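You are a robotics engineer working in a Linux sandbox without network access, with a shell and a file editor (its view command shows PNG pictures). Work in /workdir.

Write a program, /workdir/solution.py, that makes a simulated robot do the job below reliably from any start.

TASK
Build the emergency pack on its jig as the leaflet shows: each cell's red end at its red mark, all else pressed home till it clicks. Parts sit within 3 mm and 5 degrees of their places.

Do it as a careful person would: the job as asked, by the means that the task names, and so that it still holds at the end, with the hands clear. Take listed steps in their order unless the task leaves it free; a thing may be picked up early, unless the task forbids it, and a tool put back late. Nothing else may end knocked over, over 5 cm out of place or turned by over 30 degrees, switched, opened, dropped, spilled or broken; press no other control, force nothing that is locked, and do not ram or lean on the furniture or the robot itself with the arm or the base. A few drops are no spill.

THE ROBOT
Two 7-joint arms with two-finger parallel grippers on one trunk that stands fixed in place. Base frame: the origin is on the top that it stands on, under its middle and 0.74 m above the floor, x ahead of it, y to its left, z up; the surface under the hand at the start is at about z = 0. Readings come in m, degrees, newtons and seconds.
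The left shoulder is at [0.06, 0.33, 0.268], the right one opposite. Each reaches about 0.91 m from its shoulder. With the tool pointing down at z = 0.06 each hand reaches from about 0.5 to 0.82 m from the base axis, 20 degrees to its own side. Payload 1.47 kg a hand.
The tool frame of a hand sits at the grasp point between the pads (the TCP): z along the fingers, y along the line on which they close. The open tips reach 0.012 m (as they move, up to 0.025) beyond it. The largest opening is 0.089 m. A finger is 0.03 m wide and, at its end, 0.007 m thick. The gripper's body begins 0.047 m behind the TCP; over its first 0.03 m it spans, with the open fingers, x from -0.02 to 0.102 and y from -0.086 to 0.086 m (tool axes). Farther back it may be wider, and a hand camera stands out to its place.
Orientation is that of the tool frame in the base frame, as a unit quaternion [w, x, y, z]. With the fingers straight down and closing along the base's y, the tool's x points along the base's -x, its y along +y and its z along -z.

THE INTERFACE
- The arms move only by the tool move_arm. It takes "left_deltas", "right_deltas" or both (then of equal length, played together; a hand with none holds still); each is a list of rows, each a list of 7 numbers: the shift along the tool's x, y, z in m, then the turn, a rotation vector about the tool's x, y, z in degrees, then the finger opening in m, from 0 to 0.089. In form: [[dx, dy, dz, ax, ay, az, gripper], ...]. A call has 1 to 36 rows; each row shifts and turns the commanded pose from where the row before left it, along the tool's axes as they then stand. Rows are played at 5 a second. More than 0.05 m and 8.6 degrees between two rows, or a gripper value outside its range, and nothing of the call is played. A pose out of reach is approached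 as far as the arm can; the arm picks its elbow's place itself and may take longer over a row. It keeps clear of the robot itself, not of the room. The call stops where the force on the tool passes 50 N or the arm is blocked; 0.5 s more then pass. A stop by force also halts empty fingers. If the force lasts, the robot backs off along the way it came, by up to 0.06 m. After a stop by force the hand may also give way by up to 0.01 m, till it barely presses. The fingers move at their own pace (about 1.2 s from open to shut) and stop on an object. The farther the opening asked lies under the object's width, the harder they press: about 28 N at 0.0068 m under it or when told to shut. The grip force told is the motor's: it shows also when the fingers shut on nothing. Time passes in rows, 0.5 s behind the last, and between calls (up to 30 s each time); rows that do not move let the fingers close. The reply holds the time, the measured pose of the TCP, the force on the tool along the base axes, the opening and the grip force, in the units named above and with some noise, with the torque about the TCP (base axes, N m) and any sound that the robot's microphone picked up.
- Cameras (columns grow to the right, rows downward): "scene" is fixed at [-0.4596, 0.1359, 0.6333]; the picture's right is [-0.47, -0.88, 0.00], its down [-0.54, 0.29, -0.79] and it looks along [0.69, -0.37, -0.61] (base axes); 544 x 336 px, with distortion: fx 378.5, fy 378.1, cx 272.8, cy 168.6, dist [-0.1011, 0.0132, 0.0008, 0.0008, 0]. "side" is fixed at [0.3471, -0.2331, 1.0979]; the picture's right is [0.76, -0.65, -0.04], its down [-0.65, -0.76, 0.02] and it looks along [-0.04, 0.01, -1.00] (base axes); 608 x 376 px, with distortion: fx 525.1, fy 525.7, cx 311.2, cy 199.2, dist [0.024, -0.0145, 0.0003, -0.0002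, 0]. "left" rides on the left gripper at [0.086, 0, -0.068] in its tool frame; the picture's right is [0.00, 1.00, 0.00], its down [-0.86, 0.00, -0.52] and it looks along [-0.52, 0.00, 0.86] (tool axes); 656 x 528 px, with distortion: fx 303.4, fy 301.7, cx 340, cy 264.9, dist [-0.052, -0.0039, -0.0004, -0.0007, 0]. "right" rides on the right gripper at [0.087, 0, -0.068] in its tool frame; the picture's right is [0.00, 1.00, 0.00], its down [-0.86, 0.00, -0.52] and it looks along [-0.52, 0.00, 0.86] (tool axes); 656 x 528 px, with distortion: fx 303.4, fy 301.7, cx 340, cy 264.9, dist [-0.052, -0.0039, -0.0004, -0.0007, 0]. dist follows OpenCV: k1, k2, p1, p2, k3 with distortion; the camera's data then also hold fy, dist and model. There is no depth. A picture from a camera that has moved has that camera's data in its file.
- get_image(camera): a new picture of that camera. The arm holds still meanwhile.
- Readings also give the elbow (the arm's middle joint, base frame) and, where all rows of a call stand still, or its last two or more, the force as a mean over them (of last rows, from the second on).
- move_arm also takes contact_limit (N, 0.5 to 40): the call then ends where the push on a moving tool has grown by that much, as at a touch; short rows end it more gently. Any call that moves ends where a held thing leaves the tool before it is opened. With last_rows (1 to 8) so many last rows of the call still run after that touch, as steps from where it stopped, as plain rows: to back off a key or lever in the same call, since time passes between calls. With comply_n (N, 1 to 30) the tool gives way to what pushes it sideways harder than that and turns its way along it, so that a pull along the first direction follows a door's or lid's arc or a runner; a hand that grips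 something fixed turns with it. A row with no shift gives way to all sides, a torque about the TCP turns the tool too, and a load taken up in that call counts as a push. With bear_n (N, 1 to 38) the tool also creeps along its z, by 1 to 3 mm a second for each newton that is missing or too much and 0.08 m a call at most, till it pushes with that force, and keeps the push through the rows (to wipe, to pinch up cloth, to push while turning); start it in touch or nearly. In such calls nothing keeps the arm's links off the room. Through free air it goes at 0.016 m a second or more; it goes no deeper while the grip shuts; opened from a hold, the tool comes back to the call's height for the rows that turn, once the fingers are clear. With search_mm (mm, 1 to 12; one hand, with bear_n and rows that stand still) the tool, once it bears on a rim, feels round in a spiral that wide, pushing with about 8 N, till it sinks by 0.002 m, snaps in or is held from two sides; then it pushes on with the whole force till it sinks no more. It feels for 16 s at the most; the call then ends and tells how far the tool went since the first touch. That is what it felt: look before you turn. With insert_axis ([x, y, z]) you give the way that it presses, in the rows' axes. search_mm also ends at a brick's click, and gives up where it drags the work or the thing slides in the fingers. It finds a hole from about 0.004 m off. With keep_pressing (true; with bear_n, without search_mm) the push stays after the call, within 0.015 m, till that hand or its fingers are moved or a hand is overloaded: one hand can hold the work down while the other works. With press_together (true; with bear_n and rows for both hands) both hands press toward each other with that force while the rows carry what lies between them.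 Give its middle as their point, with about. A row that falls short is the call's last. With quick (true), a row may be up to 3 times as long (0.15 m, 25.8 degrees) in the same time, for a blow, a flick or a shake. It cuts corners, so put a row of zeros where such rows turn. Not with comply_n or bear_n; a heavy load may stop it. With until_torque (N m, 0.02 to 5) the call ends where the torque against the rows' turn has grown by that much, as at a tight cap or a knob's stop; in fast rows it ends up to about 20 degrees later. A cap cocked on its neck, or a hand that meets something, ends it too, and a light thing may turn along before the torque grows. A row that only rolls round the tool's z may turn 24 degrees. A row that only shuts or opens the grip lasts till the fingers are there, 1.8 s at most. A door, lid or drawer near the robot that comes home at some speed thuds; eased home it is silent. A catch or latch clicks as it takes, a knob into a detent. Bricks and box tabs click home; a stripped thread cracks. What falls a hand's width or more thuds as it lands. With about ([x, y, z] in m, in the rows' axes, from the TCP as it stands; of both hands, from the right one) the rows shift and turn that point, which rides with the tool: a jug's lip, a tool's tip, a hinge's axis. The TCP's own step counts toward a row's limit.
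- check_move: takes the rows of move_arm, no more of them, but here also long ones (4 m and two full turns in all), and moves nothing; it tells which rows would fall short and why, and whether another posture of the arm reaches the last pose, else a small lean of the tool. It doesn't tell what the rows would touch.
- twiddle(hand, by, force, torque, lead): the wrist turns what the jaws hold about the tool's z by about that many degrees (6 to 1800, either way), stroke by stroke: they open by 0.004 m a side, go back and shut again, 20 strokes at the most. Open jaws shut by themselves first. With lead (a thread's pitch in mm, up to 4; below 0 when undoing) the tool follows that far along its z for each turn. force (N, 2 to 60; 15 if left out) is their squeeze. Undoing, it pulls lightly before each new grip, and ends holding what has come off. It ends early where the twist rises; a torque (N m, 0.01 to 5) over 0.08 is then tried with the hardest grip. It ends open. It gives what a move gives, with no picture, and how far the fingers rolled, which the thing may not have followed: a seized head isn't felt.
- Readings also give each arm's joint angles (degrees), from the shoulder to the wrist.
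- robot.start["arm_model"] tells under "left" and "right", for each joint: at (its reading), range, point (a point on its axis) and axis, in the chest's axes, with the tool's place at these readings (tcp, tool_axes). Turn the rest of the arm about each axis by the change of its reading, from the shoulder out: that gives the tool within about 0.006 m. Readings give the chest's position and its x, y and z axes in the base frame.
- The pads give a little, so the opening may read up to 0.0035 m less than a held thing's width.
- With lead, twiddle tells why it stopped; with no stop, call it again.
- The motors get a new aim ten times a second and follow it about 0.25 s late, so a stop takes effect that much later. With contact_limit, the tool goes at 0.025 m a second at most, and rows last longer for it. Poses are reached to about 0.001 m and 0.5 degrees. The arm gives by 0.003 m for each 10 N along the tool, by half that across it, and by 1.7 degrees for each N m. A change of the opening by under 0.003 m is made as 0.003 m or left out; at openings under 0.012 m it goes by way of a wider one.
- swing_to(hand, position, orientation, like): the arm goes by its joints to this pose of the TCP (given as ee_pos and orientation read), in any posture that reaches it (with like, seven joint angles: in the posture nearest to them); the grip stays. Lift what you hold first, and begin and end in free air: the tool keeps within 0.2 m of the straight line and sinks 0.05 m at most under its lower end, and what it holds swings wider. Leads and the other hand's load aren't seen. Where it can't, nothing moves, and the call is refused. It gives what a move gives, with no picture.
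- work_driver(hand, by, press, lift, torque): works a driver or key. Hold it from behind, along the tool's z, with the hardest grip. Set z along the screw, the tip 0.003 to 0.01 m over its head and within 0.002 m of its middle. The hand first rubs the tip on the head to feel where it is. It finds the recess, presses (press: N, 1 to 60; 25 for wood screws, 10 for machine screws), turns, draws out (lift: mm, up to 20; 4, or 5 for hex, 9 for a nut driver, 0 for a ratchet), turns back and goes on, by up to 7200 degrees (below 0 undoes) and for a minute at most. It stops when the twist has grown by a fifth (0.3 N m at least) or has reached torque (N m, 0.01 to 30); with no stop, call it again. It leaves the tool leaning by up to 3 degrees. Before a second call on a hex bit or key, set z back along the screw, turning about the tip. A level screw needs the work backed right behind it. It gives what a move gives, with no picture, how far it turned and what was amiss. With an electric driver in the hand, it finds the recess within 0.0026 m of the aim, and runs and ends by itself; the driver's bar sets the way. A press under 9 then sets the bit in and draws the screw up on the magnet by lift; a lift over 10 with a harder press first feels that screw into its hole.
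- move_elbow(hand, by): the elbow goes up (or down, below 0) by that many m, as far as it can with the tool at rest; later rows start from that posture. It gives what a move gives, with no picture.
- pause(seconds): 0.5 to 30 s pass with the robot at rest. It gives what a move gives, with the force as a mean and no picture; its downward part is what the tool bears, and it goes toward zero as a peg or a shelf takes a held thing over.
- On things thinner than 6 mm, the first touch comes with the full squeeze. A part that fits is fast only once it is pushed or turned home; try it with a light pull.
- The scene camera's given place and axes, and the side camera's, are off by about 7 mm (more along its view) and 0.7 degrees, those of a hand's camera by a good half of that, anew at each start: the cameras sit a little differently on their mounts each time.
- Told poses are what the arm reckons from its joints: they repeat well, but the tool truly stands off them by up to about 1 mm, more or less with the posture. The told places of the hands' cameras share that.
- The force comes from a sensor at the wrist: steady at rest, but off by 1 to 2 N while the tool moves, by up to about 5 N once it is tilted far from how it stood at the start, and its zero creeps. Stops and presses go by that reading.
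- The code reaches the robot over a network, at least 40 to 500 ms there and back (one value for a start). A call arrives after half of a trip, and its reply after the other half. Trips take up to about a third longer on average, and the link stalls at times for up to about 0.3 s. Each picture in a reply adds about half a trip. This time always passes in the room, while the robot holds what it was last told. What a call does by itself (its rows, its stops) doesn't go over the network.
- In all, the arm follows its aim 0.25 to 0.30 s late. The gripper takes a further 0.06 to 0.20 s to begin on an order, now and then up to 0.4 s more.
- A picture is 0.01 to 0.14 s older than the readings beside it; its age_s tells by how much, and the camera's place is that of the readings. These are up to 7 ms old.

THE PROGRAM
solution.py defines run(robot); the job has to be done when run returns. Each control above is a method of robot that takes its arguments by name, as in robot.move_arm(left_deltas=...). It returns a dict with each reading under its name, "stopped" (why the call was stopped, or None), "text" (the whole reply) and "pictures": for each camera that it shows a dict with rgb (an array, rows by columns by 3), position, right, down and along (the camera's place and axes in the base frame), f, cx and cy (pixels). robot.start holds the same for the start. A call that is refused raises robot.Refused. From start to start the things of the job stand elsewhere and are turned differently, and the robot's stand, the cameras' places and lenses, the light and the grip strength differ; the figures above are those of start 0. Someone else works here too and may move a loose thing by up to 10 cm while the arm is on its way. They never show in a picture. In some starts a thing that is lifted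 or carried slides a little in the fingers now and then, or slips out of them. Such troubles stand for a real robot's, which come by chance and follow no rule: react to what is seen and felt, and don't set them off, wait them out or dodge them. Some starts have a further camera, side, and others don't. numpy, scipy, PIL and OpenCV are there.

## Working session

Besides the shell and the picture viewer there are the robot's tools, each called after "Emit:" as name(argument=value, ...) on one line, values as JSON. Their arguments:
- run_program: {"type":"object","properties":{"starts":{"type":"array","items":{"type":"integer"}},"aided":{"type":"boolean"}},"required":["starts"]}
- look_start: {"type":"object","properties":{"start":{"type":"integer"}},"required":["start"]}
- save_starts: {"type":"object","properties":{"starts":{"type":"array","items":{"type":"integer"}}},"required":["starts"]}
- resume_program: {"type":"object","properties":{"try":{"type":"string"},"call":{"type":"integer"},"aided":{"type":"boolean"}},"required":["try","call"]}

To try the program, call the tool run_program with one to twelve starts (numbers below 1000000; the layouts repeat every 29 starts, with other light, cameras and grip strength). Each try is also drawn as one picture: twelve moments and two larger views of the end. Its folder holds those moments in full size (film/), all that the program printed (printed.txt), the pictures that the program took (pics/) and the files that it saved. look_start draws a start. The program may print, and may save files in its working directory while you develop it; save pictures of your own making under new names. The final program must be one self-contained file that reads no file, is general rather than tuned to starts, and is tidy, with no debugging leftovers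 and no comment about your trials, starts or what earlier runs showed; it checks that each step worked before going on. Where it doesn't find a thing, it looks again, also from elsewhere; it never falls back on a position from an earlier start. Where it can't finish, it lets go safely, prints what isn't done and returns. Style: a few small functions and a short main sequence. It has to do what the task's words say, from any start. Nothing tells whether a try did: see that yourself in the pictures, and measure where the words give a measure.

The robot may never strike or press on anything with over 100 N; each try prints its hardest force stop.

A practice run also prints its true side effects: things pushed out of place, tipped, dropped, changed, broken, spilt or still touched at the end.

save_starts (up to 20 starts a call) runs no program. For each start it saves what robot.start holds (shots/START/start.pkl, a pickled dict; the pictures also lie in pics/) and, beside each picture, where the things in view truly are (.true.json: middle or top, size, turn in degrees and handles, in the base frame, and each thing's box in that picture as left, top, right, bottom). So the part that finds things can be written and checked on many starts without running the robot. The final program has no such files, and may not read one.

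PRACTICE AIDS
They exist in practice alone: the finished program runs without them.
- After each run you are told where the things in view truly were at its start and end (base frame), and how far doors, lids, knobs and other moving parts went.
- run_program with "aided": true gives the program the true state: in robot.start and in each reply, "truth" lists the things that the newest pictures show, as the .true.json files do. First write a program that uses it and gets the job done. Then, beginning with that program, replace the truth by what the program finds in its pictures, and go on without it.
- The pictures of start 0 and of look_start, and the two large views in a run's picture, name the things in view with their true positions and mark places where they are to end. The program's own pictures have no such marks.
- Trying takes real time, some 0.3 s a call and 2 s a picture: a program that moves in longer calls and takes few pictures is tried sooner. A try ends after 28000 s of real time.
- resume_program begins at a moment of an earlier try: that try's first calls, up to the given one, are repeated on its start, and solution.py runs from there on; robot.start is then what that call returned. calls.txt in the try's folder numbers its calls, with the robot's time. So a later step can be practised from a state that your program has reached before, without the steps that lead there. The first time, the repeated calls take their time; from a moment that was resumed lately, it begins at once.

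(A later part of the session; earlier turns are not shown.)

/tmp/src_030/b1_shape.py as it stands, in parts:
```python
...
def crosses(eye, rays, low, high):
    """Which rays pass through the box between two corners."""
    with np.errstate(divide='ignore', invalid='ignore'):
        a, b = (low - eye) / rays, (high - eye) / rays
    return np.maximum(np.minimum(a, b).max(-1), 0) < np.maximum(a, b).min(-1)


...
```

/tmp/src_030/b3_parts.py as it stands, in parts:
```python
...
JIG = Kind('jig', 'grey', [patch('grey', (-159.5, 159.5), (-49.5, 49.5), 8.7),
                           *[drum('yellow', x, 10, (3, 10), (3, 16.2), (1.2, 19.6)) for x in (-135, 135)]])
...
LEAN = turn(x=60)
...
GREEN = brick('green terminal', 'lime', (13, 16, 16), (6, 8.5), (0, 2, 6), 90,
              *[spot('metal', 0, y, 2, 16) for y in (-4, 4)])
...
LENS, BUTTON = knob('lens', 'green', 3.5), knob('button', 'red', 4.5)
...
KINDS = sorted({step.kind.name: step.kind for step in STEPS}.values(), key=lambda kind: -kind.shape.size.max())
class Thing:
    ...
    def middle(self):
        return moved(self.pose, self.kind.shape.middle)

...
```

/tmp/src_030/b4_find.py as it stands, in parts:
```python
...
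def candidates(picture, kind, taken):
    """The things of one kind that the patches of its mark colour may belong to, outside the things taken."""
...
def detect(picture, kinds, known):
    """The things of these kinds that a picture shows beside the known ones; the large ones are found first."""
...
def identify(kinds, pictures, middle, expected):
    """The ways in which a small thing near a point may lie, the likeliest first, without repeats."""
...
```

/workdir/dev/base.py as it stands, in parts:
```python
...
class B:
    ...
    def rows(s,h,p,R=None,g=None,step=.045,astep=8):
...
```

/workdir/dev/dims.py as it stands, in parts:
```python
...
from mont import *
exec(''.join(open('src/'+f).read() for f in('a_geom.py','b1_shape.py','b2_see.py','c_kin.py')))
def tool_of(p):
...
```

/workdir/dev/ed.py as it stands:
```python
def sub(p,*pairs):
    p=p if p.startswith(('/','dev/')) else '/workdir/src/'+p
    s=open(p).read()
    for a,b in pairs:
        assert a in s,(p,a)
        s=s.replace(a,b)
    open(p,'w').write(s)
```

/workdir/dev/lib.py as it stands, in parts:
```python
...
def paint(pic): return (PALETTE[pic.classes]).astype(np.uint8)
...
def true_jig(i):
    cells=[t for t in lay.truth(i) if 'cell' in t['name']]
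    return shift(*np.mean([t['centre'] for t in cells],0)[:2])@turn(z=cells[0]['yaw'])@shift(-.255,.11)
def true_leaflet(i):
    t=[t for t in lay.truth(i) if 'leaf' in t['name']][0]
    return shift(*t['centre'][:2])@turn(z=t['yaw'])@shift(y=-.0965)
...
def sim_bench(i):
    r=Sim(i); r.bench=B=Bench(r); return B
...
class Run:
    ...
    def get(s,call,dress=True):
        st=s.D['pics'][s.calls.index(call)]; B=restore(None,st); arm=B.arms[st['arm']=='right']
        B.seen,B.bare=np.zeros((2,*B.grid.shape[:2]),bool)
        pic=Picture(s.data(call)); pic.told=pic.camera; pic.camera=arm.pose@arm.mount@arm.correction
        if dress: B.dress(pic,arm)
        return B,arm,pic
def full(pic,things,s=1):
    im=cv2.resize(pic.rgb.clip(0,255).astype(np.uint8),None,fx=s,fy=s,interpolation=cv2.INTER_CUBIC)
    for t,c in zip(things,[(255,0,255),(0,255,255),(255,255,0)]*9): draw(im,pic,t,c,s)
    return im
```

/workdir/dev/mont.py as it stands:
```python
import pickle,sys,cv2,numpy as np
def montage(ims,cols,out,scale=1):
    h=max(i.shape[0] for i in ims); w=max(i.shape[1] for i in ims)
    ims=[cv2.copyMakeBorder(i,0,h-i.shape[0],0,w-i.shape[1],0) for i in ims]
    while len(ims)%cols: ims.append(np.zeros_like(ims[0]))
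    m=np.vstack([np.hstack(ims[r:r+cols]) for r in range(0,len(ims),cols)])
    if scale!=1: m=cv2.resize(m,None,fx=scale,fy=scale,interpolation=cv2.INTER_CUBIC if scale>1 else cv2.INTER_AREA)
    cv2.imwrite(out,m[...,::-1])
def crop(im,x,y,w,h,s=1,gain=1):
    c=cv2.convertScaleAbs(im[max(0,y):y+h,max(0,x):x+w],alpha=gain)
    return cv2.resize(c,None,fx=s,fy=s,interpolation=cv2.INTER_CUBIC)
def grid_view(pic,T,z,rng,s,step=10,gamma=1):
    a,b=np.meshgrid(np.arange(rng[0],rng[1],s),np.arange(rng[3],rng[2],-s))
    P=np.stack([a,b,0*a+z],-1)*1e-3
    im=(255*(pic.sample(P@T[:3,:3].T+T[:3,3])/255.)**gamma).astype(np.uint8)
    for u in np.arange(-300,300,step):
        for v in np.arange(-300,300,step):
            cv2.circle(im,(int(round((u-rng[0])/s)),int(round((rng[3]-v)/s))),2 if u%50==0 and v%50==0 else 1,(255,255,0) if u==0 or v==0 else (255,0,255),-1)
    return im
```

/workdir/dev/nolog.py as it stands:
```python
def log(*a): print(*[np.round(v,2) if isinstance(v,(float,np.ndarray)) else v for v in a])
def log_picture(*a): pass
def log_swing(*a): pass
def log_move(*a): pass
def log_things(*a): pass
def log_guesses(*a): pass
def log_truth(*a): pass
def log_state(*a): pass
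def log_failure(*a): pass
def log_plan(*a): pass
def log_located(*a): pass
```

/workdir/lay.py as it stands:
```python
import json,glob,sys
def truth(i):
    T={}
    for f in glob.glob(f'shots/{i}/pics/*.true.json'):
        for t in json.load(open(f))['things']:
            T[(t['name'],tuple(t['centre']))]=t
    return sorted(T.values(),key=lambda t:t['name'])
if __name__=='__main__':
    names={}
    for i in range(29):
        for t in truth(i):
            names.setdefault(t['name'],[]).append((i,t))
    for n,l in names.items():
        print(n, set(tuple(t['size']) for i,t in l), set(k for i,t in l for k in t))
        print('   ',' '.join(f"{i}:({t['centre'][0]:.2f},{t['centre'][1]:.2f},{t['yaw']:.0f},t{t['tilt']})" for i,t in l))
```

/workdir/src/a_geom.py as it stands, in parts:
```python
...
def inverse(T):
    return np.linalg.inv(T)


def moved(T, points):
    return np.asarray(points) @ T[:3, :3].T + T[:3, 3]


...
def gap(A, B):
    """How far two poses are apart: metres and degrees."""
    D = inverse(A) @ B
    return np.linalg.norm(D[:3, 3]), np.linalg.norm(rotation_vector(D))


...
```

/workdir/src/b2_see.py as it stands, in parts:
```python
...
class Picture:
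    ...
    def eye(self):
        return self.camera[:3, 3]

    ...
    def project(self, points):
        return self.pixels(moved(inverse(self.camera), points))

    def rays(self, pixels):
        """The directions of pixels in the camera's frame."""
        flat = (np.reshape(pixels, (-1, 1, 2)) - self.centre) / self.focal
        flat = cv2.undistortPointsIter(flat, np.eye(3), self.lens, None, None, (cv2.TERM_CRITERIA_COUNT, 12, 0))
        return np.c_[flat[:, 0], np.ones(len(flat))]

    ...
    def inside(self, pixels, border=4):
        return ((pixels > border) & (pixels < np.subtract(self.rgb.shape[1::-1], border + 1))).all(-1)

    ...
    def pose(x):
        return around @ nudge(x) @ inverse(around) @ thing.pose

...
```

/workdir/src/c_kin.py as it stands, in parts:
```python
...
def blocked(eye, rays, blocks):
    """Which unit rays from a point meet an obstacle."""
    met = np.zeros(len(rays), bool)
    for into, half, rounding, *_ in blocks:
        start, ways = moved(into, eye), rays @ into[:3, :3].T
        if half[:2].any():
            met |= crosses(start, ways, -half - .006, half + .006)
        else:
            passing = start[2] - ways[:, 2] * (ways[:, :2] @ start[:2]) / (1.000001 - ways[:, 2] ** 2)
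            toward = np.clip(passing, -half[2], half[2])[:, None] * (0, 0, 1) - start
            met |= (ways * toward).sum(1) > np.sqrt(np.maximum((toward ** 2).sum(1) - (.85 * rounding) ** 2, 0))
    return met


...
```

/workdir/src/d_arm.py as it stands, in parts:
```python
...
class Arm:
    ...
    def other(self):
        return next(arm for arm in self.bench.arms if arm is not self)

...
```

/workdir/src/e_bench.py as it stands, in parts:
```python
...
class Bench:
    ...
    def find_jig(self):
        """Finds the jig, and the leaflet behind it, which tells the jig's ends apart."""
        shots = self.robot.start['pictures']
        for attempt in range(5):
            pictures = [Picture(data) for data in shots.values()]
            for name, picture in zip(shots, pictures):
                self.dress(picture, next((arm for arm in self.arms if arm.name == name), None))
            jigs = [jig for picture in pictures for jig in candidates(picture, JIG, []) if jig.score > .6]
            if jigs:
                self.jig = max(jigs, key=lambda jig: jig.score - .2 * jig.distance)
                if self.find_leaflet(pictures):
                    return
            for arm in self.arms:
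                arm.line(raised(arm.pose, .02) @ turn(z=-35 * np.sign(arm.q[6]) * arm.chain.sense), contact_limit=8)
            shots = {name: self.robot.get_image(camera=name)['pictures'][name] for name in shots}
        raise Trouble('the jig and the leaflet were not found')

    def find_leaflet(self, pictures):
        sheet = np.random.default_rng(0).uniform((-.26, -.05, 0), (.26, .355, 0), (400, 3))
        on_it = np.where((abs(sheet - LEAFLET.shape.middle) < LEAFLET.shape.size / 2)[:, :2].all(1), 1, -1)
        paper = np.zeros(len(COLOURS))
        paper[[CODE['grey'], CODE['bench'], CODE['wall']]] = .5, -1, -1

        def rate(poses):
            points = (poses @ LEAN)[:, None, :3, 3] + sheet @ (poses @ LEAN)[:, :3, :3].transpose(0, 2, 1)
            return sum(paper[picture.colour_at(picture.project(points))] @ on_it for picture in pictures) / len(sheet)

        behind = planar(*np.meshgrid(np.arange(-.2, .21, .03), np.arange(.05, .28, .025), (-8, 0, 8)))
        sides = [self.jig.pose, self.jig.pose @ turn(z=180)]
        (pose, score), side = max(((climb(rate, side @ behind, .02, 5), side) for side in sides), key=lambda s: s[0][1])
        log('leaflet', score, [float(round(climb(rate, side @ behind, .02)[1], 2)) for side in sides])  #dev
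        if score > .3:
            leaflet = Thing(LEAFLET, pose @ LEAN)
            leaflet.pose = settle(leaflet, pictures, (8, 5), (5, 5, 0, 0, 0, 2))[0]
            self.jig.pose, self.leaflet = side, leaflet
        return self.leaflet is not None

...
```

View /workdir/view/a.png

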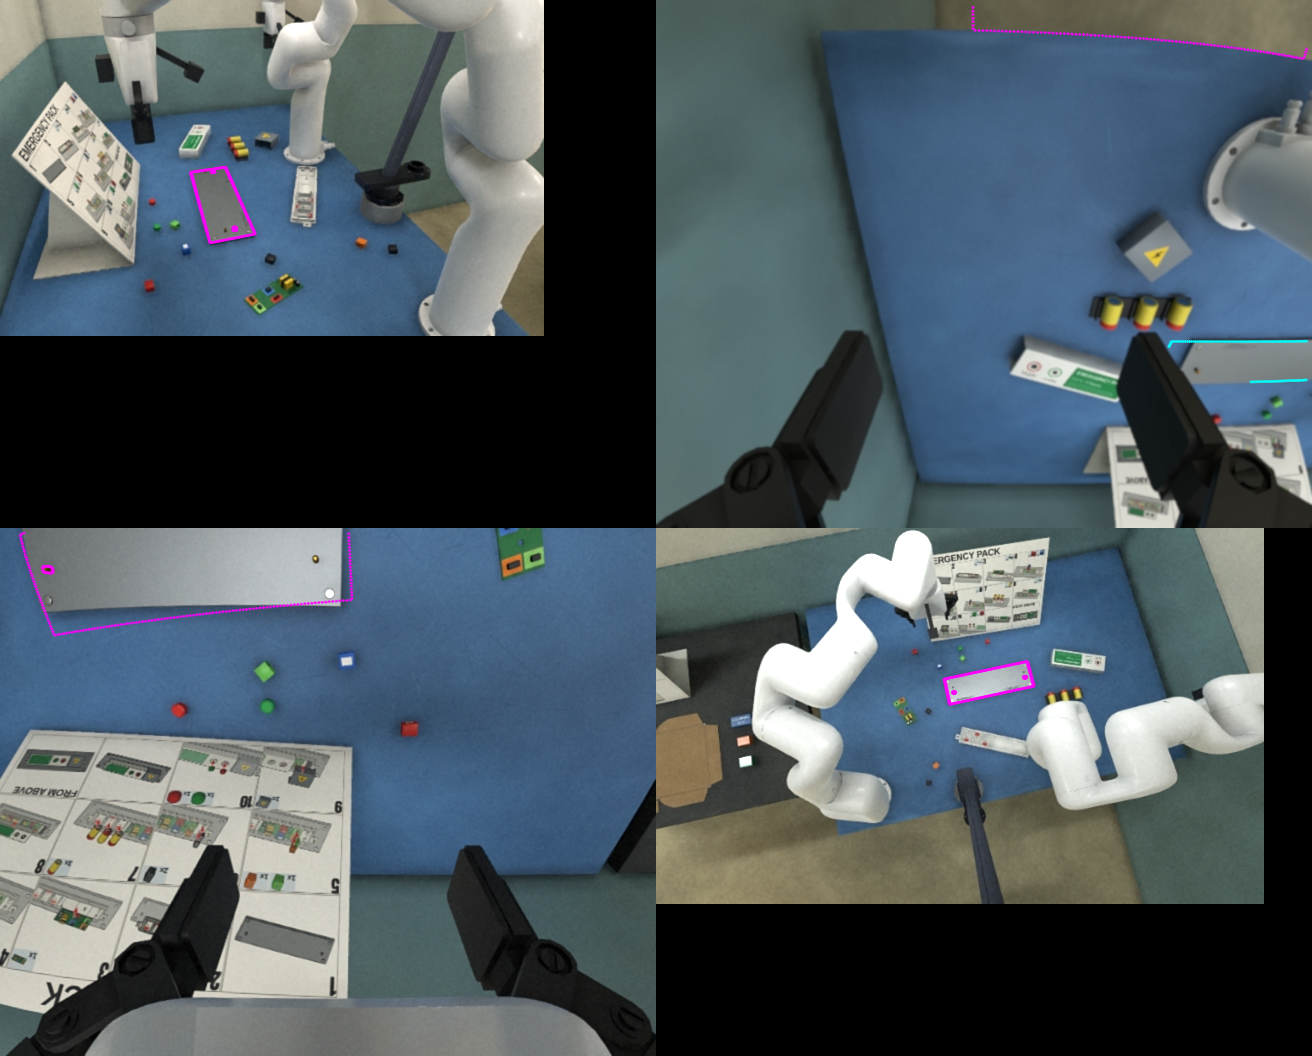

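```bash
cd /workdir; cat dev/ed.py; ./r <<'E'
from ed import *
sub('e_bench.py',('''            jigs = [jig for picture in pictures for jig in candidates(picture, JIG, []) if jig.score > .6]
            if jigs:
                self.jig = max(jigs, key=lambda jig: jig.score - .2 * jig.distance)
                if self.find_leaflet(pictures):
                    return
''','''            jigs = [jig for picture in pictures for jig in candidates(picture, JIG, [])]
            votes = {jig: sum(other.score for other in jigs if gap(jig.pose, other.pose)[0] < .04) for jig in jigs}
            if max(votes.values(), default=0) > .9:
                self.jig = max(jigs, key=lambda jig: votes[jig] + jig.score - .2 * jig.distance)
                if self.find_leaflet(pictures):
                    return
'''))
E
cat > dev/jigtest.py <<'E'
from lib import *
import lib
L=[]
lib.log=lambda *a: L.append(a)
for i in map(int,sys.argv[1:]):
    B=sim_bench(i); L.clear()
    try: B.find_jig()
    except Exception as e: print(i,'FAIL',repr(e),L); continue
    try:
        T=true_jig(i); F=true_leaflet(i)@LEAN
        print(i,i%29,'jig %.0f %.1f'%(gap(T,B.jig.pose)[0]*1e3,gap(T,B.jig.pose)[1]),'leaf %.0f %.1f'%(gap(F,B.leaflet.pose)[0]*1e3,gap(F,B.leaflet.pose)[1]),'%.2f'%L[0][1],L[0][2],flush=True)
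    except Exception as e: print(i,'no truth',L)
E
export PYTHONPATH=$PYTHONPATH:/workdir/dev; (OMP_NUM_THREADS=1 python3 dev/jigtest.py $(seq 0 43) > /tmp/j1 2>&1 &  OMP_NUM_THREADS=1 python3 dev/jigtest.py $(seq 44 86) 105 134 > /tmp/j2 2>&1; wait); cat /tmp/j1 /tmp/j2 | paste - - 
```

```text
def sub(p,*pairs):
    p=p if p.startswith(('/','dev/')) else '/workdir/src/'+p
    s=open(p).read()
    for a,b in pairs:
        assert a in s,(p,a)
        s=s.replace(a,b)
    open(p,'w').write(s)
0 0 jig 6 0.8 leaf 10 3.1 1.02 [0.32, 1.02]	1 1 jig 7 0.1 leaf 9 0.0 1.33 [1.32, 0.17]
2 2 jig 7 0.4 leaf 7 0.2 1.27 [1.27, 0.27]	3 3 jig 8 0.2 leaf 6 0.4 1.28 [1.28, 0.15]
4 4 jig 3 0.1 leaf 22 3.3 1.49 [1.48, 0.21]	5 5 jig 4 0.0 leaf 6 0.5 1.35 [1.35, 0.18]
6 6 jig 6 0.9 leaf 3 0.7 1.76 [1.76, 0.15]	7 7 jig 4 0.1 leaf 7 0.7 1.34 [1.34, 0.07]
8 8 jig 6 0.2 leaf 8 0.4 1.25 [0.14, 1.25]	9 9 jig 9 0.1 leaf 15 0.3 1.00 [0.17, 1.0]
10 10 jig 19 0.0 leaf 13 0.2 1.37 [1.36, 0.24]	11 11 jig 4 0.1 leaf 4 0.0 1.02 [1.01, 0.25]
12 12 jig 18 0.2 leaf 4 0.1 1.21 [0.16, 1.21]	13 13 jig 16 0.2 leaf 2 0.1 1.25 [1.25, -0.02]
14 14 jig 4 0.1 leaf 5 0.4 1.26 [0.14, 1.25]	15 15 jig 7 0.2 leaf 4 0.4 1.23 [1.21, 0.1]
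16 16 jig 8 0.4 leaf 9 0.0 1.25 [1.24, 0.05]	17 17 jig 20 0.0 leaf 4 0.1 1.20 [1.2, 0.23]
18 18 jig 5 0.1 leaf 3 1.7 1.38 [1.38, 0.29]	19 19 jig 4 0.5 leaf 8 0.8 1.36 [1.35, 0.36]
20 20 jig 6 0.1 leaf 5 0.3 1.13 [0.24, 1.13]	21 21 jig 5 0.7 leaf 6 0.6 0.64 [0.63, 0.26]
22 22 jig 7 0.5 leaf 7 0.2 1.47 [1.44, 0.34]	23 23 jig 4 0.5 leaf 4 0.8 1.32 [1.32, 0.23]
24 24 jig 3 0.4 leaf 5 0.7 0.98 [0.35, 0.98]	25 25 jig 3 0.3 leaf 3 0.3 1.34 [1.34, 0.12]
26 26 jig 5 0.2 leaf 2 0.2 1.21 [1.21, 0.16]	27 27 jig 3 0.0 leaf 1 0.6 1.32 [1.31, 0.36]
28 28 jig 12 0.1 leaf 3 0.3 0.77 [0.77, 0.22]	29 0 jig 7 0.4 leaf 3 1.1 1.01 [0.25, 0.99]
30 1 jig 4 0.3 leaf 4 0.2 1.42 [1.41, 0.47]	31 2 jig 6 0.6 leaf 2 1.5 1.26 [1.25, 0.25]
32 3 jig 8 0.5 leaf 4 1.0 1.43 [0.15, 1.42]	33 4 jig 5 0.4 leaf 15 2.6 1.18 [1.18, 0.06]
34 5 jig 2 0.4 leaf 5 0.1 1.20 [0.18, 1.2]	35 6 jig 9 0.3 leaf 7 0.7 1.40 [0.21, 1.39]
36 7 jig 5 0.1 leaf 12 0.6 1.37 [1.35, 0.11]	37 8 jig 6 0.6 leaf 3 0.2 1.33 [1.34, 0.08]
38 9 jig 15 0.6 leaf 4 1.9 1.09 [1.09, 0.08]	39 10 jig 3 0.3 leaf 2 0.6 1.27 [1.26, 0.3]
40 11 jig 10 0.4 leaf 10 0.4 1.07 [1.07, 0.28]	41 12 jig 13 0.2 leaf 5 0.3 1.42 [0.18, 1.42]
42 13 jig 9 0.5 leaf 13 0.0 1.36 [0.12, 1.36]	43 14 jig 6 0.8 leaf 3 0.4 1.37 [0.26, 1.37]
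44 15 jig 0 0.0 leaf 5 0.5 1.47 [1.45, 0.22]	45 16 jig 2 0.1 leaf 3 0.2 1.41 [1.4, 0.12]
46 17 jig 4 0.2 leaf 10 2.8 1.20 [1.18, 0.19]	47 18 jig 10 0.3 leaf 7 1.3 1.28 [0.33, 1.26]
48 19 jig 11 0.1 leaf 8 0.7 1.12 [1.11, 0.16]	49 20 jig 17 0.1 leaf 12 0.6 0.91 [0.32, 0.91]
50 21 jig 4 0.7 leaf 3 0.4 0.78 [0.77, 0.23]	51 22 jig 8 0.3 leaf 4 0.6 1.27 [1.26, 0.16]
52 23 jig 7 0.2 leaf 7 0.1 1.37 [1.35, 0.36]	53 24 jig 4 0.4 leaf 20 0.9 1.22 [1.21, 0.19]
54 25 jig 9 0.1 leaf 2 0.4 1.19 [1.19, 0.24]	55 26 jig 2 0.6 leaf 3 0.3 1.26 [1.25, 0.2]
56 27 jig 9 0.8 leaf 5 0.2 1.47 [0.35, 1.45]	57 28 jig 12 0.6 leaf 0 1.4 0.95 [0.01, 0.94]
58 0 jig 6 0.3 leaf 1 0.4 1.18 [1.17, 0.34]	59 1 jig 8 0.6 leaf 4 0.1 1.30 [1.3, 0.19]
60 2 jig 2 0.8 leaf 7 1.0 1.35 [1.34, 0.38]	61 3 jig 2 0.6 leaf 6 0.1 1.19 [1.17, 0.25]
62 4 jig 1 0.0 leaf 3 1.3 1.39 [1.38, 0.24]	63 5 jig 3 0.3 leaf 4 0.5 1.56 [1.54, 0.21]
64 6 jig 16 0.4 leaf 5 0.3 1.49 [1.48, 0.17]	65 7 jig 5 0.0 leaf 1 0.2 1.60 [1.6, 0.12]
66 8 jig 5 0.3 leaf 5 0.0 1.22 [1.21, 0.3]	67 9 jig 6 0.0 leaf 6 0.5 0.76 [0.76, 0.14]
68 10 jig 8 0.1 leaf 6 0.4 1.57 [1.57, 0.26]	69 11 jig 9 0.5 leaf 9 0.8 1.24 [0.34, 1.24]
70 12 jig 5 0.7 leaf 6 1.3 1.58 [0.23, 1.57]	71 13 jig 6 0.0 leaf 11 0.6 1.40 [1.39, 0.21]
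72 14 jig 7 0.2 leaf 3 0.9 1.41 [1.39, 0.26]	73 15 jig 3 0.1 leaf 6 0.2 1.43 [1.43, 0.15]
74 16 jig 11 0.8 leaf 5 0.3 1.50 [1.5, 0.1]	75 17 jig 8 0.2 leaf 3 1.0 1.38 [1.38, 0.18]
76 18 jig 8 0.1 leaf 5 0.2 1.32 [1.31, 0.28]	77 19 jig 7 0.2 leaf 6 0.1 1.37 [1.36, 0.24]
78 20 jig 1 0.4 leaf 13 0.2 1.18 [1.18, 0.26]	79 21 jig 13 0.3 leaf 5 0.9 0.95 [0.95, 0.25]
80 22 jig 8 0.3 leaf 8 0.2 1.13 [1.13, 0.21]	81 23 jig 7 0.1 leaf 1 2.1 1.16 [1.16, 0.2]
82 24 jig 5 0.1 leaf 19 0.1 1.15 [1.15, 0.26]	83 25 jig 8 0.0 leaf 2 0.3 1.35 [0.22, 1.34]
84 26 jig 7 0.7 leaf 2 0.1 1.63 [0.17, 1.62]	85 27 jig 2 0.5 leaf 5 0.1 1.44 [1.43, 0.14]
86 28 jig 7 0.2 leaf 1 0.2 0.92 [0.92, 0.27]	105 18 jig 7 0.5 leaf 3 0.1 1.13 [1.12, 0.36]
134 18 jig 6 0.1 leaf 3 0.4 1.14 [0.23, 1.12]	
```

```bash
cd /workdir; sed -i 's/        if score > .3:\n            leaflet/X/' src/e_bench.py; ./r <<'E'
from ed import *
sub('e_bench.py',('''        if score > .3:
            leaflet =''','''        if score > .5:
            leaflet ='''))
E
grep -h SWING runs/0*/log.txt | grep -v None | cut -c1-170 | head -20; grep -c SWING runs/0*/log.txt | grep -v ':0'; cat dev/show.sh; cat runs/031_start27/printed.txt | sort | uniq -c; grep -n -E 'STATE|FAILURE|PLAN' runs/031_start27/log.txt | cut -c1-150 | head -30
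```

```text
[127] SWING left [22.08  5.   -7.    2.6  -6.1  -7.1   1.  ] stopped (left hand): the held thing left the tool; the commanded pose is now the measured one
[618] SWING left [ 0.15  4.84 -0.2   2.18 -0.38 -7.11  0.16] stopped (left hand): the held thing left the tool; the commanded pose is now the measured one
[630] SWING left [-0.75  6.54  1.27  1.41  2.22 -7.72 -2.39] stopped (left hand): the held thing left the tool; the commanded pose is now the measured one
[60] SWING left [ -6.5   0.    3.6 -10.6   1.1 -14.8   1.7] stopped (left hand): the force on the tool passed its limit at 59 N (the readings are from after the stop); th
[97] SWING right [ 19.02  -7.72   2.2    0.79  -0.87   6.99 117.22] stopped (right hand): the held thing left the tool; the commanded pose is now the measured one
[469] SWING left [-8.04 -2.57  3.92  1.77  2.41 -1.28 -7.21] stopped (left hand): the held thing left the tool; the commanded pose is now the measured one
[176] SWING left [ 0.27 -0.12 -0.44  0.02  0.36  0.15 -0.18] stopped (left hand): the held thing left the tool; the commanded pose is now the measured one
[409] SWING left [ 10.58  71.6    3.1  -67.4   14.2    3.2   -0.6 ] stopped (left hand): the held thing left the tool; the commanded pose is now the measured one
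[415] SWING left [  9.27  69.68   1.9  -63.57  15.9    0.19 -49.09] stopped (left hand): the held thing left the tool; the commanded pose is now the measured one
[725] SWING right [-36.3  -13.66  -1.2    8.08  -0.57   5.32 -86.5 ] stopped (right hand): the held thing left the tool; the commanded pose is now the measured one
[305] SWING right [ -2.33 -29.31   0.19  21.2   25.72  -8.79 -89.32] stopped (right hand): the held thing left the tool; the commanded pose is now the measured one
[578] SWING right [ 0.09 -0.35 -0.14  0.08 -0.1   0.16  0.03] stopped (right hand): the held thing left the tool; the commanded pose is now the measured one
[476] SWING left [-36.49 -12.07   9.7   10.14   0.98   1.74 112.75] stopped (left hand): the held thing left the tool; the commanded pose is now the measured one
[640] SWING right [-0.67  0.24  0.8  -0.21 -0.67  0.04  0.38] stopped (right hand): the held thing left the tool; the commanded pose is now the measured one
[129] SWING left [-0.13 -1.35 -0.19  0.33 -0.18 -0.71 -1.06] stopped (left hand): the held thing left the tool; the commanded pose is now the measured one
[440] SWING left [ 0.62 -0.01 -0.81  0.01 -1.22  0.25  1.51] stopped (left hand): the held thing left the tool; the commanded pose is now the measured one
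[545] SWING left [ 1.17  1.41  0.1  -2.16  0.07  0.39  1.19] stopped (left hand): the held thing left the tool; the commanded pose is now the measured one
[568] SWING left [-5.28  3.8   5.01 -5.42 -0.26  1.37 -0.61] stopped (left hand): the held thing left the tool; the commanded pose is now the measured one
[5] SWING right [34.55 -8.08 -7.82 -1.2  -2.9   2.23 -2.4 ] stopped (right hand): the force on the tool passed its limit at 101 N (the readings are from after the stop); 
[6] SWING right [ 35.02 -13.18  -4.26   2.63  -1.46  -0.36   0.37] stopped (right hand): the force on the tool passed its limit at 56 N (the readings are from after the s
runs/024_start0/log.txt:1
runs/024_start12/log.txt:4
runs/024_start2/log.txt:2
runs/024_start6/log.txt:4
runs/024_start9/log.txt:2
runs/025_start25/log.txt:1
runs/026_start1/log.txt:3
runs/027_start10/log.txt:1
runs/027_start8/log.txt:3
runs/030_start13/log.txt:1
runs/030_start17/log.txt:1
runs/030_start18/log.txt:2
runs/030_start3/log.txt:1
runs/030_start7/log.txt:1
runs/031_start20/log.txt:1
runs/031_start24/log.txt:9
runs/031_start26/log.txt:2
runs/031_start47/log.txt:8
#!/bin/bash
# show.sh RUN FROM TO [all]
if [ -n "$4" ]; then F='^$'; else F='^\[[0-9]*\]     [lr] '; fi
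grep -av "$F" /workdir/runs/$1/log.txt | awk -F'[][]' -v a=$2 -v b=$3 '$2>=a && $2<=b' | cut -c1-${W:-200}
     14 Trying again: no green terminal was found.
      1 calls 4658 t 6564.3 cpu 1037
24:[56] STATE 0 case t 115.1 cpu 14.07
53:[79] STATE 1 board t 154.5 cpu 15.61
84:[105] STATE 2 fuse t 197.3 cpu 17.07
153:[174] STATE 3 relay t 331.4 cpu 21.12
189:[202] STATE 4 green terminal t 380.9 cpu 22.55
671:[526] FAILURE 1 no green terminal was found
1152:[846] FAILURE 2 no green terminal was found
1633:[1166] FAILURE 3 no green terminal was found
2113:[1484] FAILURE 4 no green terminal was found
2594:[1804] FAILURE 5 no green terminal was found
3077:[2125] FAILURE 6 no green terminal was found
3558:[2445] FAILURE 7 no green terminal was found
4038:[2763] FAILURE 8 no green terminal was found
4476:[3060] FAILURE 9 no green terminal was found
4957:[3380] FAILURE 10 no green terminal was found
5438:[3700] FAILURE 11 no green terminal was found
5918:[4018] FAILURE 12 no green terminal was found
6399:[4338] FAILURE 13 no green terminal was found
6880:[4658] FAILURE 14 no green terminal was found
```

```bash
cd /workdir; ./r <<'E'
from lib import *
R=Run(31,27); P=np.array([.121,.266,.007]); rows=[]
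for c in R.calls:
    if c>530: break
    B,arm,pic=R.get(c,False)
    px=pic.project(P)
    if pic.inside(px,10) and moved(inverse(pic.camera),P)[2]>0: rows.append((np.linalg.norm(pic.eye-P),c))
rows.sort(); print(rows[:12]); ims=[]
for d,c in rows[:3]:
    B,arm,pic=R.get(c); im=full(pic,[]); px=pic.project(P).astype(int); cv2.circle(im,tuple(map(int,px)),25,(255,0,255),1); ims+=[im,paint(pic)]
    print(c,moved(inverse(B.jig.pose),P),[(t.kind.name,t.middle.round(3),round(t.score,2)) for t in detect(pic,KINDS,[B.jig,*B.seated])], B.arms[0].chain.foot)
montage(ims,2,'/workdir/view/a.png')
E
```

```text
[(np.float64(0.1429903268542349), 272), (np.float64(0.14345286752647468), 416), (np.float64(0.14353078406455833), 384), (np.float64(0.14355277256379434), 504), (np.float64(0.14358473239816935), 320), (np.float64(0.14358589914011594), 232), (np.float64(0.14362431221639582), 304), (np.float64(0.1436249459640415), 240), (np.float64(0.14362856943149546), 360), (np.float64(0.1436464264026488), 224), (np.float64(0.1436541654670531), 472), (np.float64(0.14365800684248622), 512)]
272 [-0.21436357 -0.24091327  0.007     ] [('cord grip', array([0.176, 0.285, 0.006]), np.float64(0.93))] [0.0599 0.33  ]
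416 [-0.21436357 -0.24091327  0.007     ] [('cord grip', array([0.176, 0.285, 0.006]), np.float64(0.93))] [0.0599 0.33  ]
384 [-0.21436357 -0.24091327  0.007     ] [('cord grip', array([0.176, 0.286, 0.006]), np.float64(0.91))] [0.0599 0.33  ]
```

View /workdir/view/a.png

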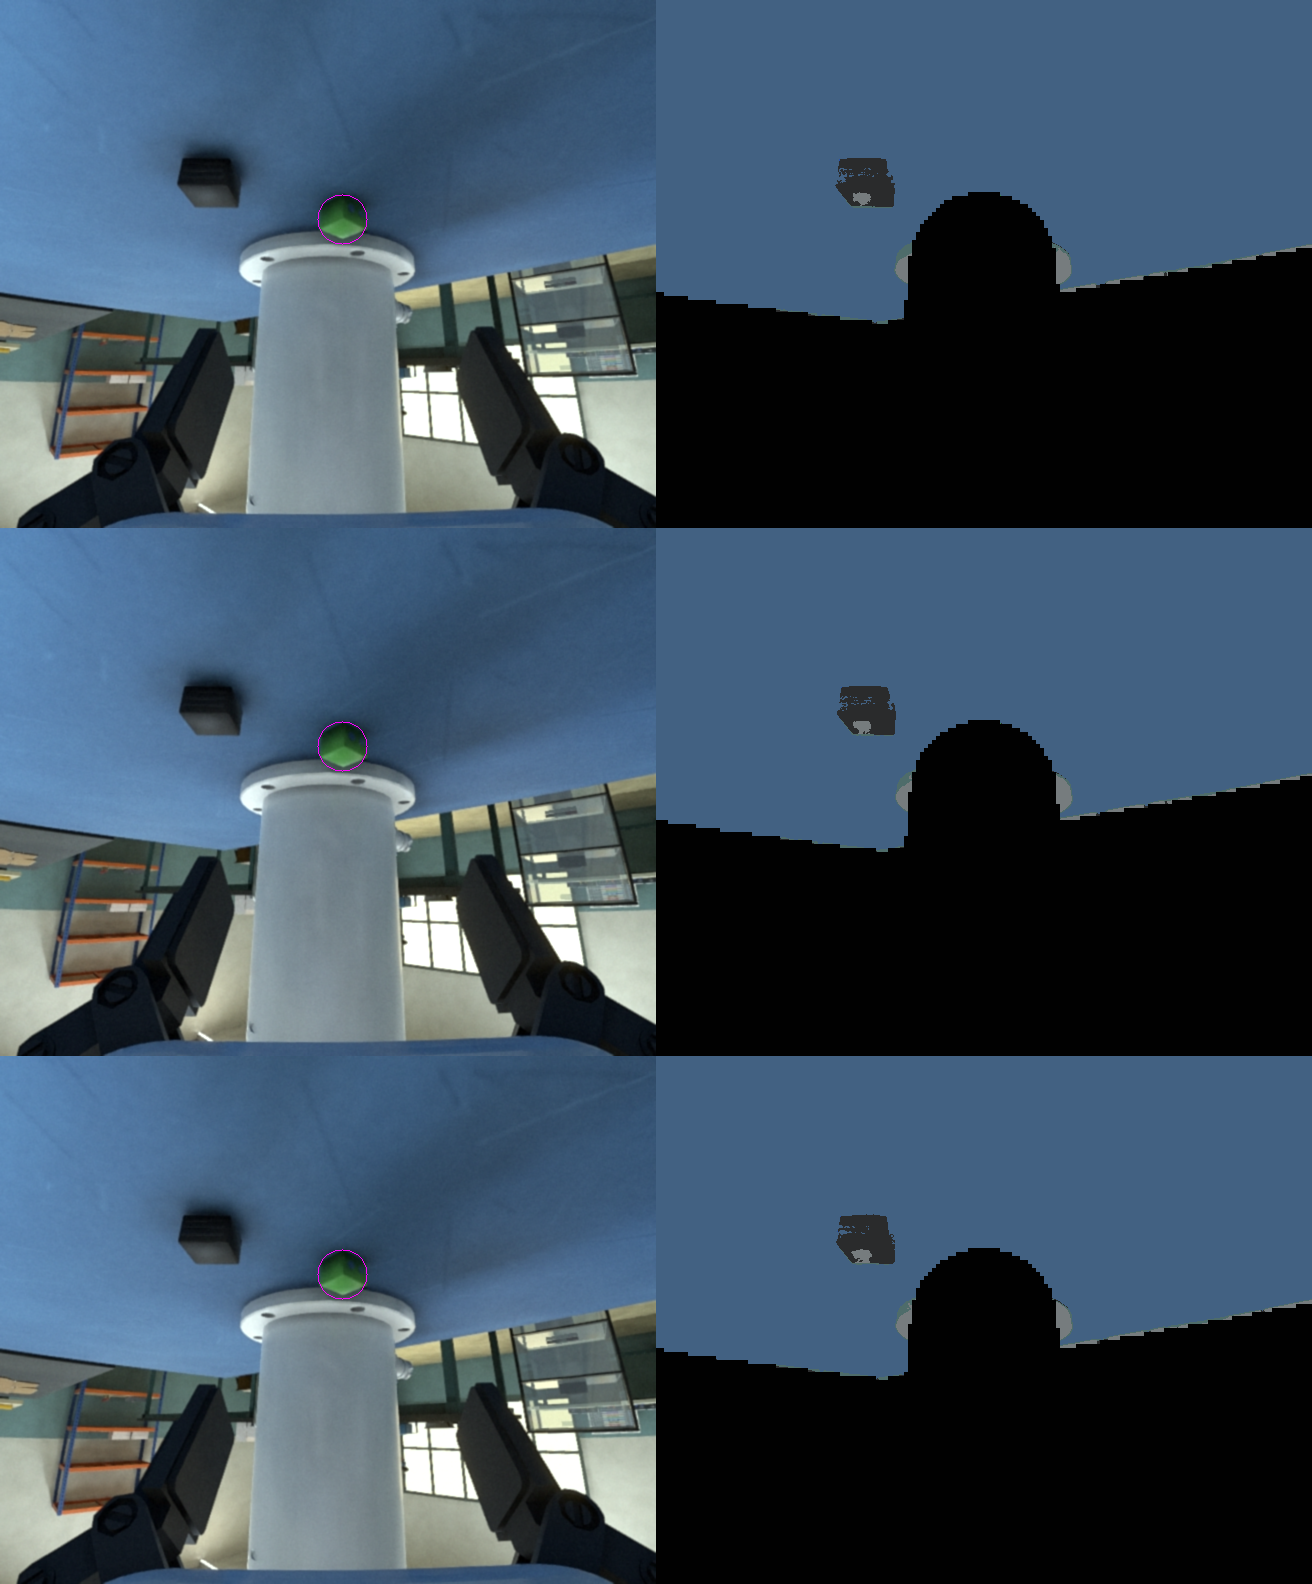

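```bash
cd /workdir; cat src/b1_shape.py | sed -n '/def crosses/,/^$/p'; ./r <<'E'
from ed import *
sub('c_kin.py',('''    """Which unit rays from a point meet an obstacle."""
    met = np.zeros(len(rays), bool)
    for into, half, rounding, *_ in blocks:
        start, ways = moved(into, eye), rays @ into[:3, :3].T
        if half[:2].any():
            met |= crosses(start, ways, -half - .006, half + .006)
        else:
            passing = start[2] - ways[:, 2] * (ways[:, :2] @ start[:2]) / (1.000001 - ways[:, 2] ** 2)
            toward = np.clip(passing, -half[2], half[2])[:, None] * (0, 0, 1) - start
            met |= (ways * toward).sum(1) > np.sqrt(np.maximum((toward ** 2).sum(1) - (.85 * rounding) ** 2, 0))
    return met
''','''    """Which unit rays from a point meet an obstacle before they come down to the parts on the bench."""
    met, lengths = np.zeros(len(rays), bool), (.01 - eye[2]) / np.minimum(rays[:, 2:], -.01)
    for into, half, rounding, *_ in blocks:
        start, ways = moved(into, eye), rays @ into[:3, :3].T
        if half[:2].any():
            met |= crosses(start, ways, -half - .006, half + .006) & crosses(
                start + ways * lengths, -ways, -half - .006, half + .006)
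        else:
            passing = start[2] - ways[:, 2] * (ways[:, :2] @ start[:2]) / (1.000001 - ways[:, 2] ** 2)
            toward = np.clip(passing, -half[2], half[2])[:, None] * (0, 0, 1) - start
            nearest = start + ways * np.clip((ways * toward).sum(1, keepdims=True), 0, lengths)
            met |= np.linalg.norm(nearest - np.clip(nearest, -half, half), axis=1) < .85 * rounding
    return met
'''))
E
./r <<'E'
from lib import *
R=Run(31,27); ims=[]
for c in (272,R.calls[0],R.calls[3],R.calls[6]):
    t=time.time(); B,arm,pic=R.get(c); print(time.time()-t); T=detect(pic,KINDS,[B.jig,*B.seated]); ims+=[full(pic,T),paint(pic)]
    print(c,[(t.kind.name,t.middle.round(3),round(t.score,2)) for t in T if c==272])
montage([cv2.resize(i,None,fx=.6,fy=.6) for i in ims],4,'/workdir/view/a.png')
E
OMP_NUM_THREADS=1 python3 dev/plantest.py 0 27 | cut -c1-400
```

```text
def crosses(eye, rays, low, high):
    """Which rays pass through the box between two corners."""
    with np.errstate(divide='ignore', invalid='ignore'):
        a, b = (low - eye) / rays, (high - eye) / rays
    return np.maximum(np.minimum(a, b).max(-1), 0) < np.maximum(a, b).min(-1)

0.1436140537261963
272 [('cord grip', array([0.176, 0.285, 0.006]), np.float64(0.93)), ('lens', array([0.123, 0.264, 0.007]), np.float64(0.66))]
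0.1291656494140625
6 []
0.13260149955749512
12 []
0.13382697105407715
21 []
27 fuse:Ml(-20)TrSr0 gree:Ml(-40)TlSl0 cord:Ml(-30)TlSl0 swings 119 cpu 11
```

View /workdir/view/a.png

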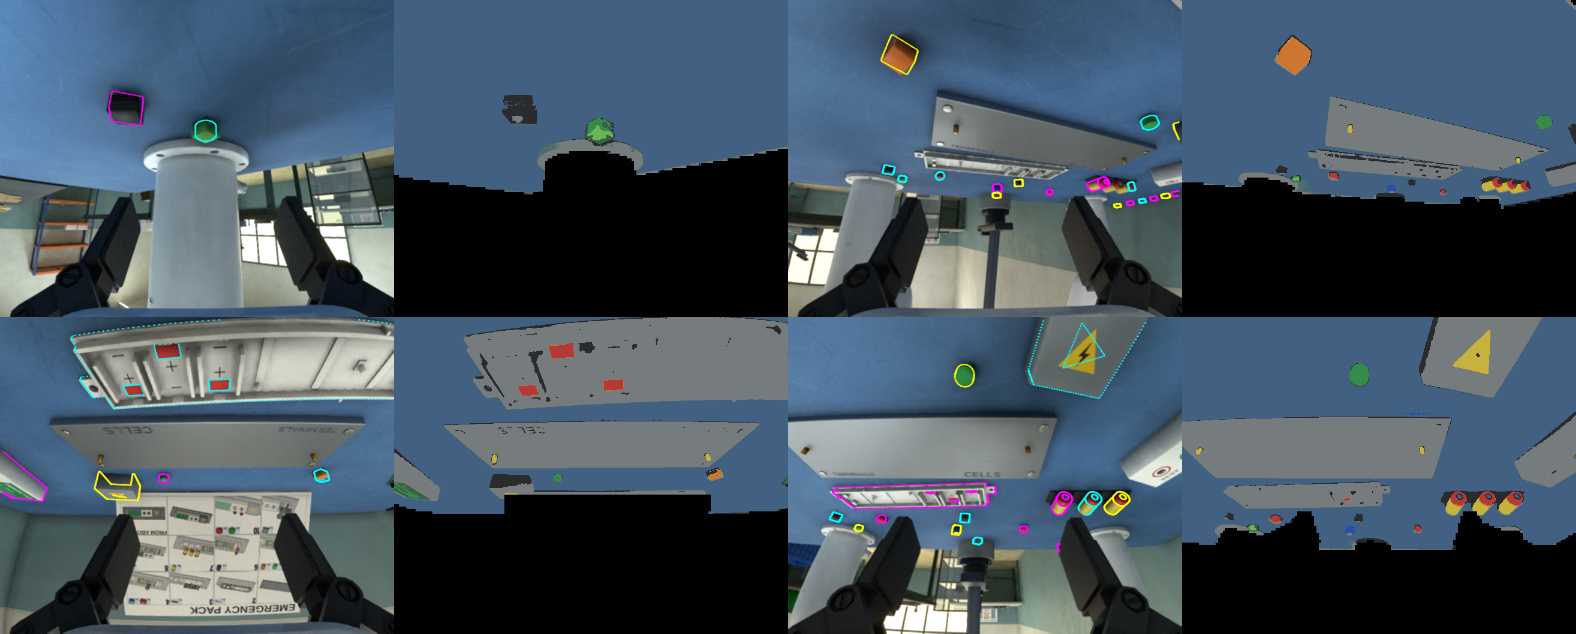

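```bash
cd /workdir; ./r <<'E'
from ed import *
sub('c_kin.py',('''before they come down to the parts on the bench."""''','''before they meet the bench."""'''),
('''(.01 - eye[2]) / np''','''-eye[2] / np'''),
('''half + .006) & crosses(
                start + ways * lengths, -ways, -half - .006, half + .006)
''','''half + .006)
'''))
E
./r <<'E'
from lib import *
R=Run(31,27); ims=[]
B,arm,pic=R.get(272); T=detect(pic,KINDS,[B.jig,*B.seated]); print([(t.kind.name,t.middle.round(3),round(t.score,2)) for t in T])
G=identify([GREEN,LENS],[pic],T[1].middle,T[1]); print([(g.kind.name,round(g.score,2),g.pose[:3,2].round(1)) for g in G[:5]])
E
cat runs/031_start24/printed.txt | uniq -c;  grep -a -E 'STATE|FAILURE|SWING' runs/031_start24/log.txt | cut -c1-150 | head -40
```

```text
[('cord grip', array([0.176, 0.285, 0.006]), np.float64(0.93)), ('lens', array([0.123, 0.263, 0.007]), np.float64(0.76))]
[('green terminal', np.float64(1.47), array([ 0., -1.,  0.])), ('green terminal', np.float64(1.19), array([-1. , -0.1,  0. ])), ('green terminal', np.float64(1.16), array([-0.1,  1. ,  0. ])), ('lens', np.float64(1.03), array([0., 0., 1.])), ('lens', np.float64(1.02), array([-0.4,  0.9,  0. ]))]
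      1 Trying again: the fuse slipped out of the fingers.
      1 Trying again: the green terminal is no longer where it was seen.
      1 Trying again: the fingers did not close on the green terminal.
      1 Trying again: the cord grip slipped out of the fingers.
      1 Trying again: the cell slipped out of the fingers.
      9 Trying again: no cell was found.
      1 calls 1524 t 2683.1 cpu 301
[63] STATE 0 case t 124.0 cpu 26.63
[85] STATE 1 board t 153.6 cpu 28.38
[109] STATE 2 fuse t 189.4 cpu 29.96
[129] SWING left [-0.13 -1.35 -0.19  0.33 -0.18 -0.71 -1.06] stopped (left hand): the held thing left the tool; the commanded pose is now the measured
[129] FAILURE 1 the fuse slipped out of the fingers
[202] STATE 3 relay t 335.9 cpu 39.12
[230] STATE 4 green terminal t 378.3 cpu 40.35
[270] FAILURE 2 the green terminal is no longer where it was seen
[302] FAILURE 3 the fingers did not close on the green terminal
[329] STATE 5 orange terminal t 532.4 cpu 50.49
[407] STATE 6 cord grip t 667.6 cpu 55.09
[440] SWING left [ 0.62 -0.01 -0.81  0.01 -1.22  0.25  1.51] stopped (left hand): the held thing left the tool; the commanded pose is now the measured
[440] FAILURE 4 the cord grip slipped out of the fingers
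[502] STATE 7 cord grip t 817.4 cpu 63.02
[560] STATE 8 cell t 907.8 cpu 66.21
[584] STATE 9 cell t 942.3 cpu 67.45
[609] STATE 10 cell t 978.3 cpu 68.63
[621] FAILURE 5 the cell slipped out of the fingers
[721] FAILURE 6 no cell was found
[810] SWING left [24.93  2.35 -2.02 -1.21 -6.5   5.94 20.41] None
[812] FAILURE 7 no cell was found
[860] SWING left [25.   2.2 -2.3 -1.2 -6.4  5.7 20.5] None
[929] FAILURE 8 no cell was found
[981] SWING right [-24.71   0.22  25.05  -0.08  -0.67   0.52   0.62] None
[1035] SWING right [ 18.68   0.1  -18.9    0.16   0.3   -0.81  -0.04] None
[1036] FAILURE 9 no cell was found
[1120] FAILURE 10 no cell was found
[1220] FAILURE 11 no cell was found
[1325] FAILURE 12 no cell was found
[1326] SWING right [-19.01   0.22  19.39  -0.2   -0.09   0.22   0.13] None
[1334] SWING right [-19.38  -0.04  19.07   0.17  -0.14  -0.16  -0.28] None
[1392] SWING right [-20.88  -0.14  20.87   0.27  -0.74  -0.06   0.42] None
[1436] FAILURE 13 no cell was found
[1524] FAILURE 14 no cell was found
```

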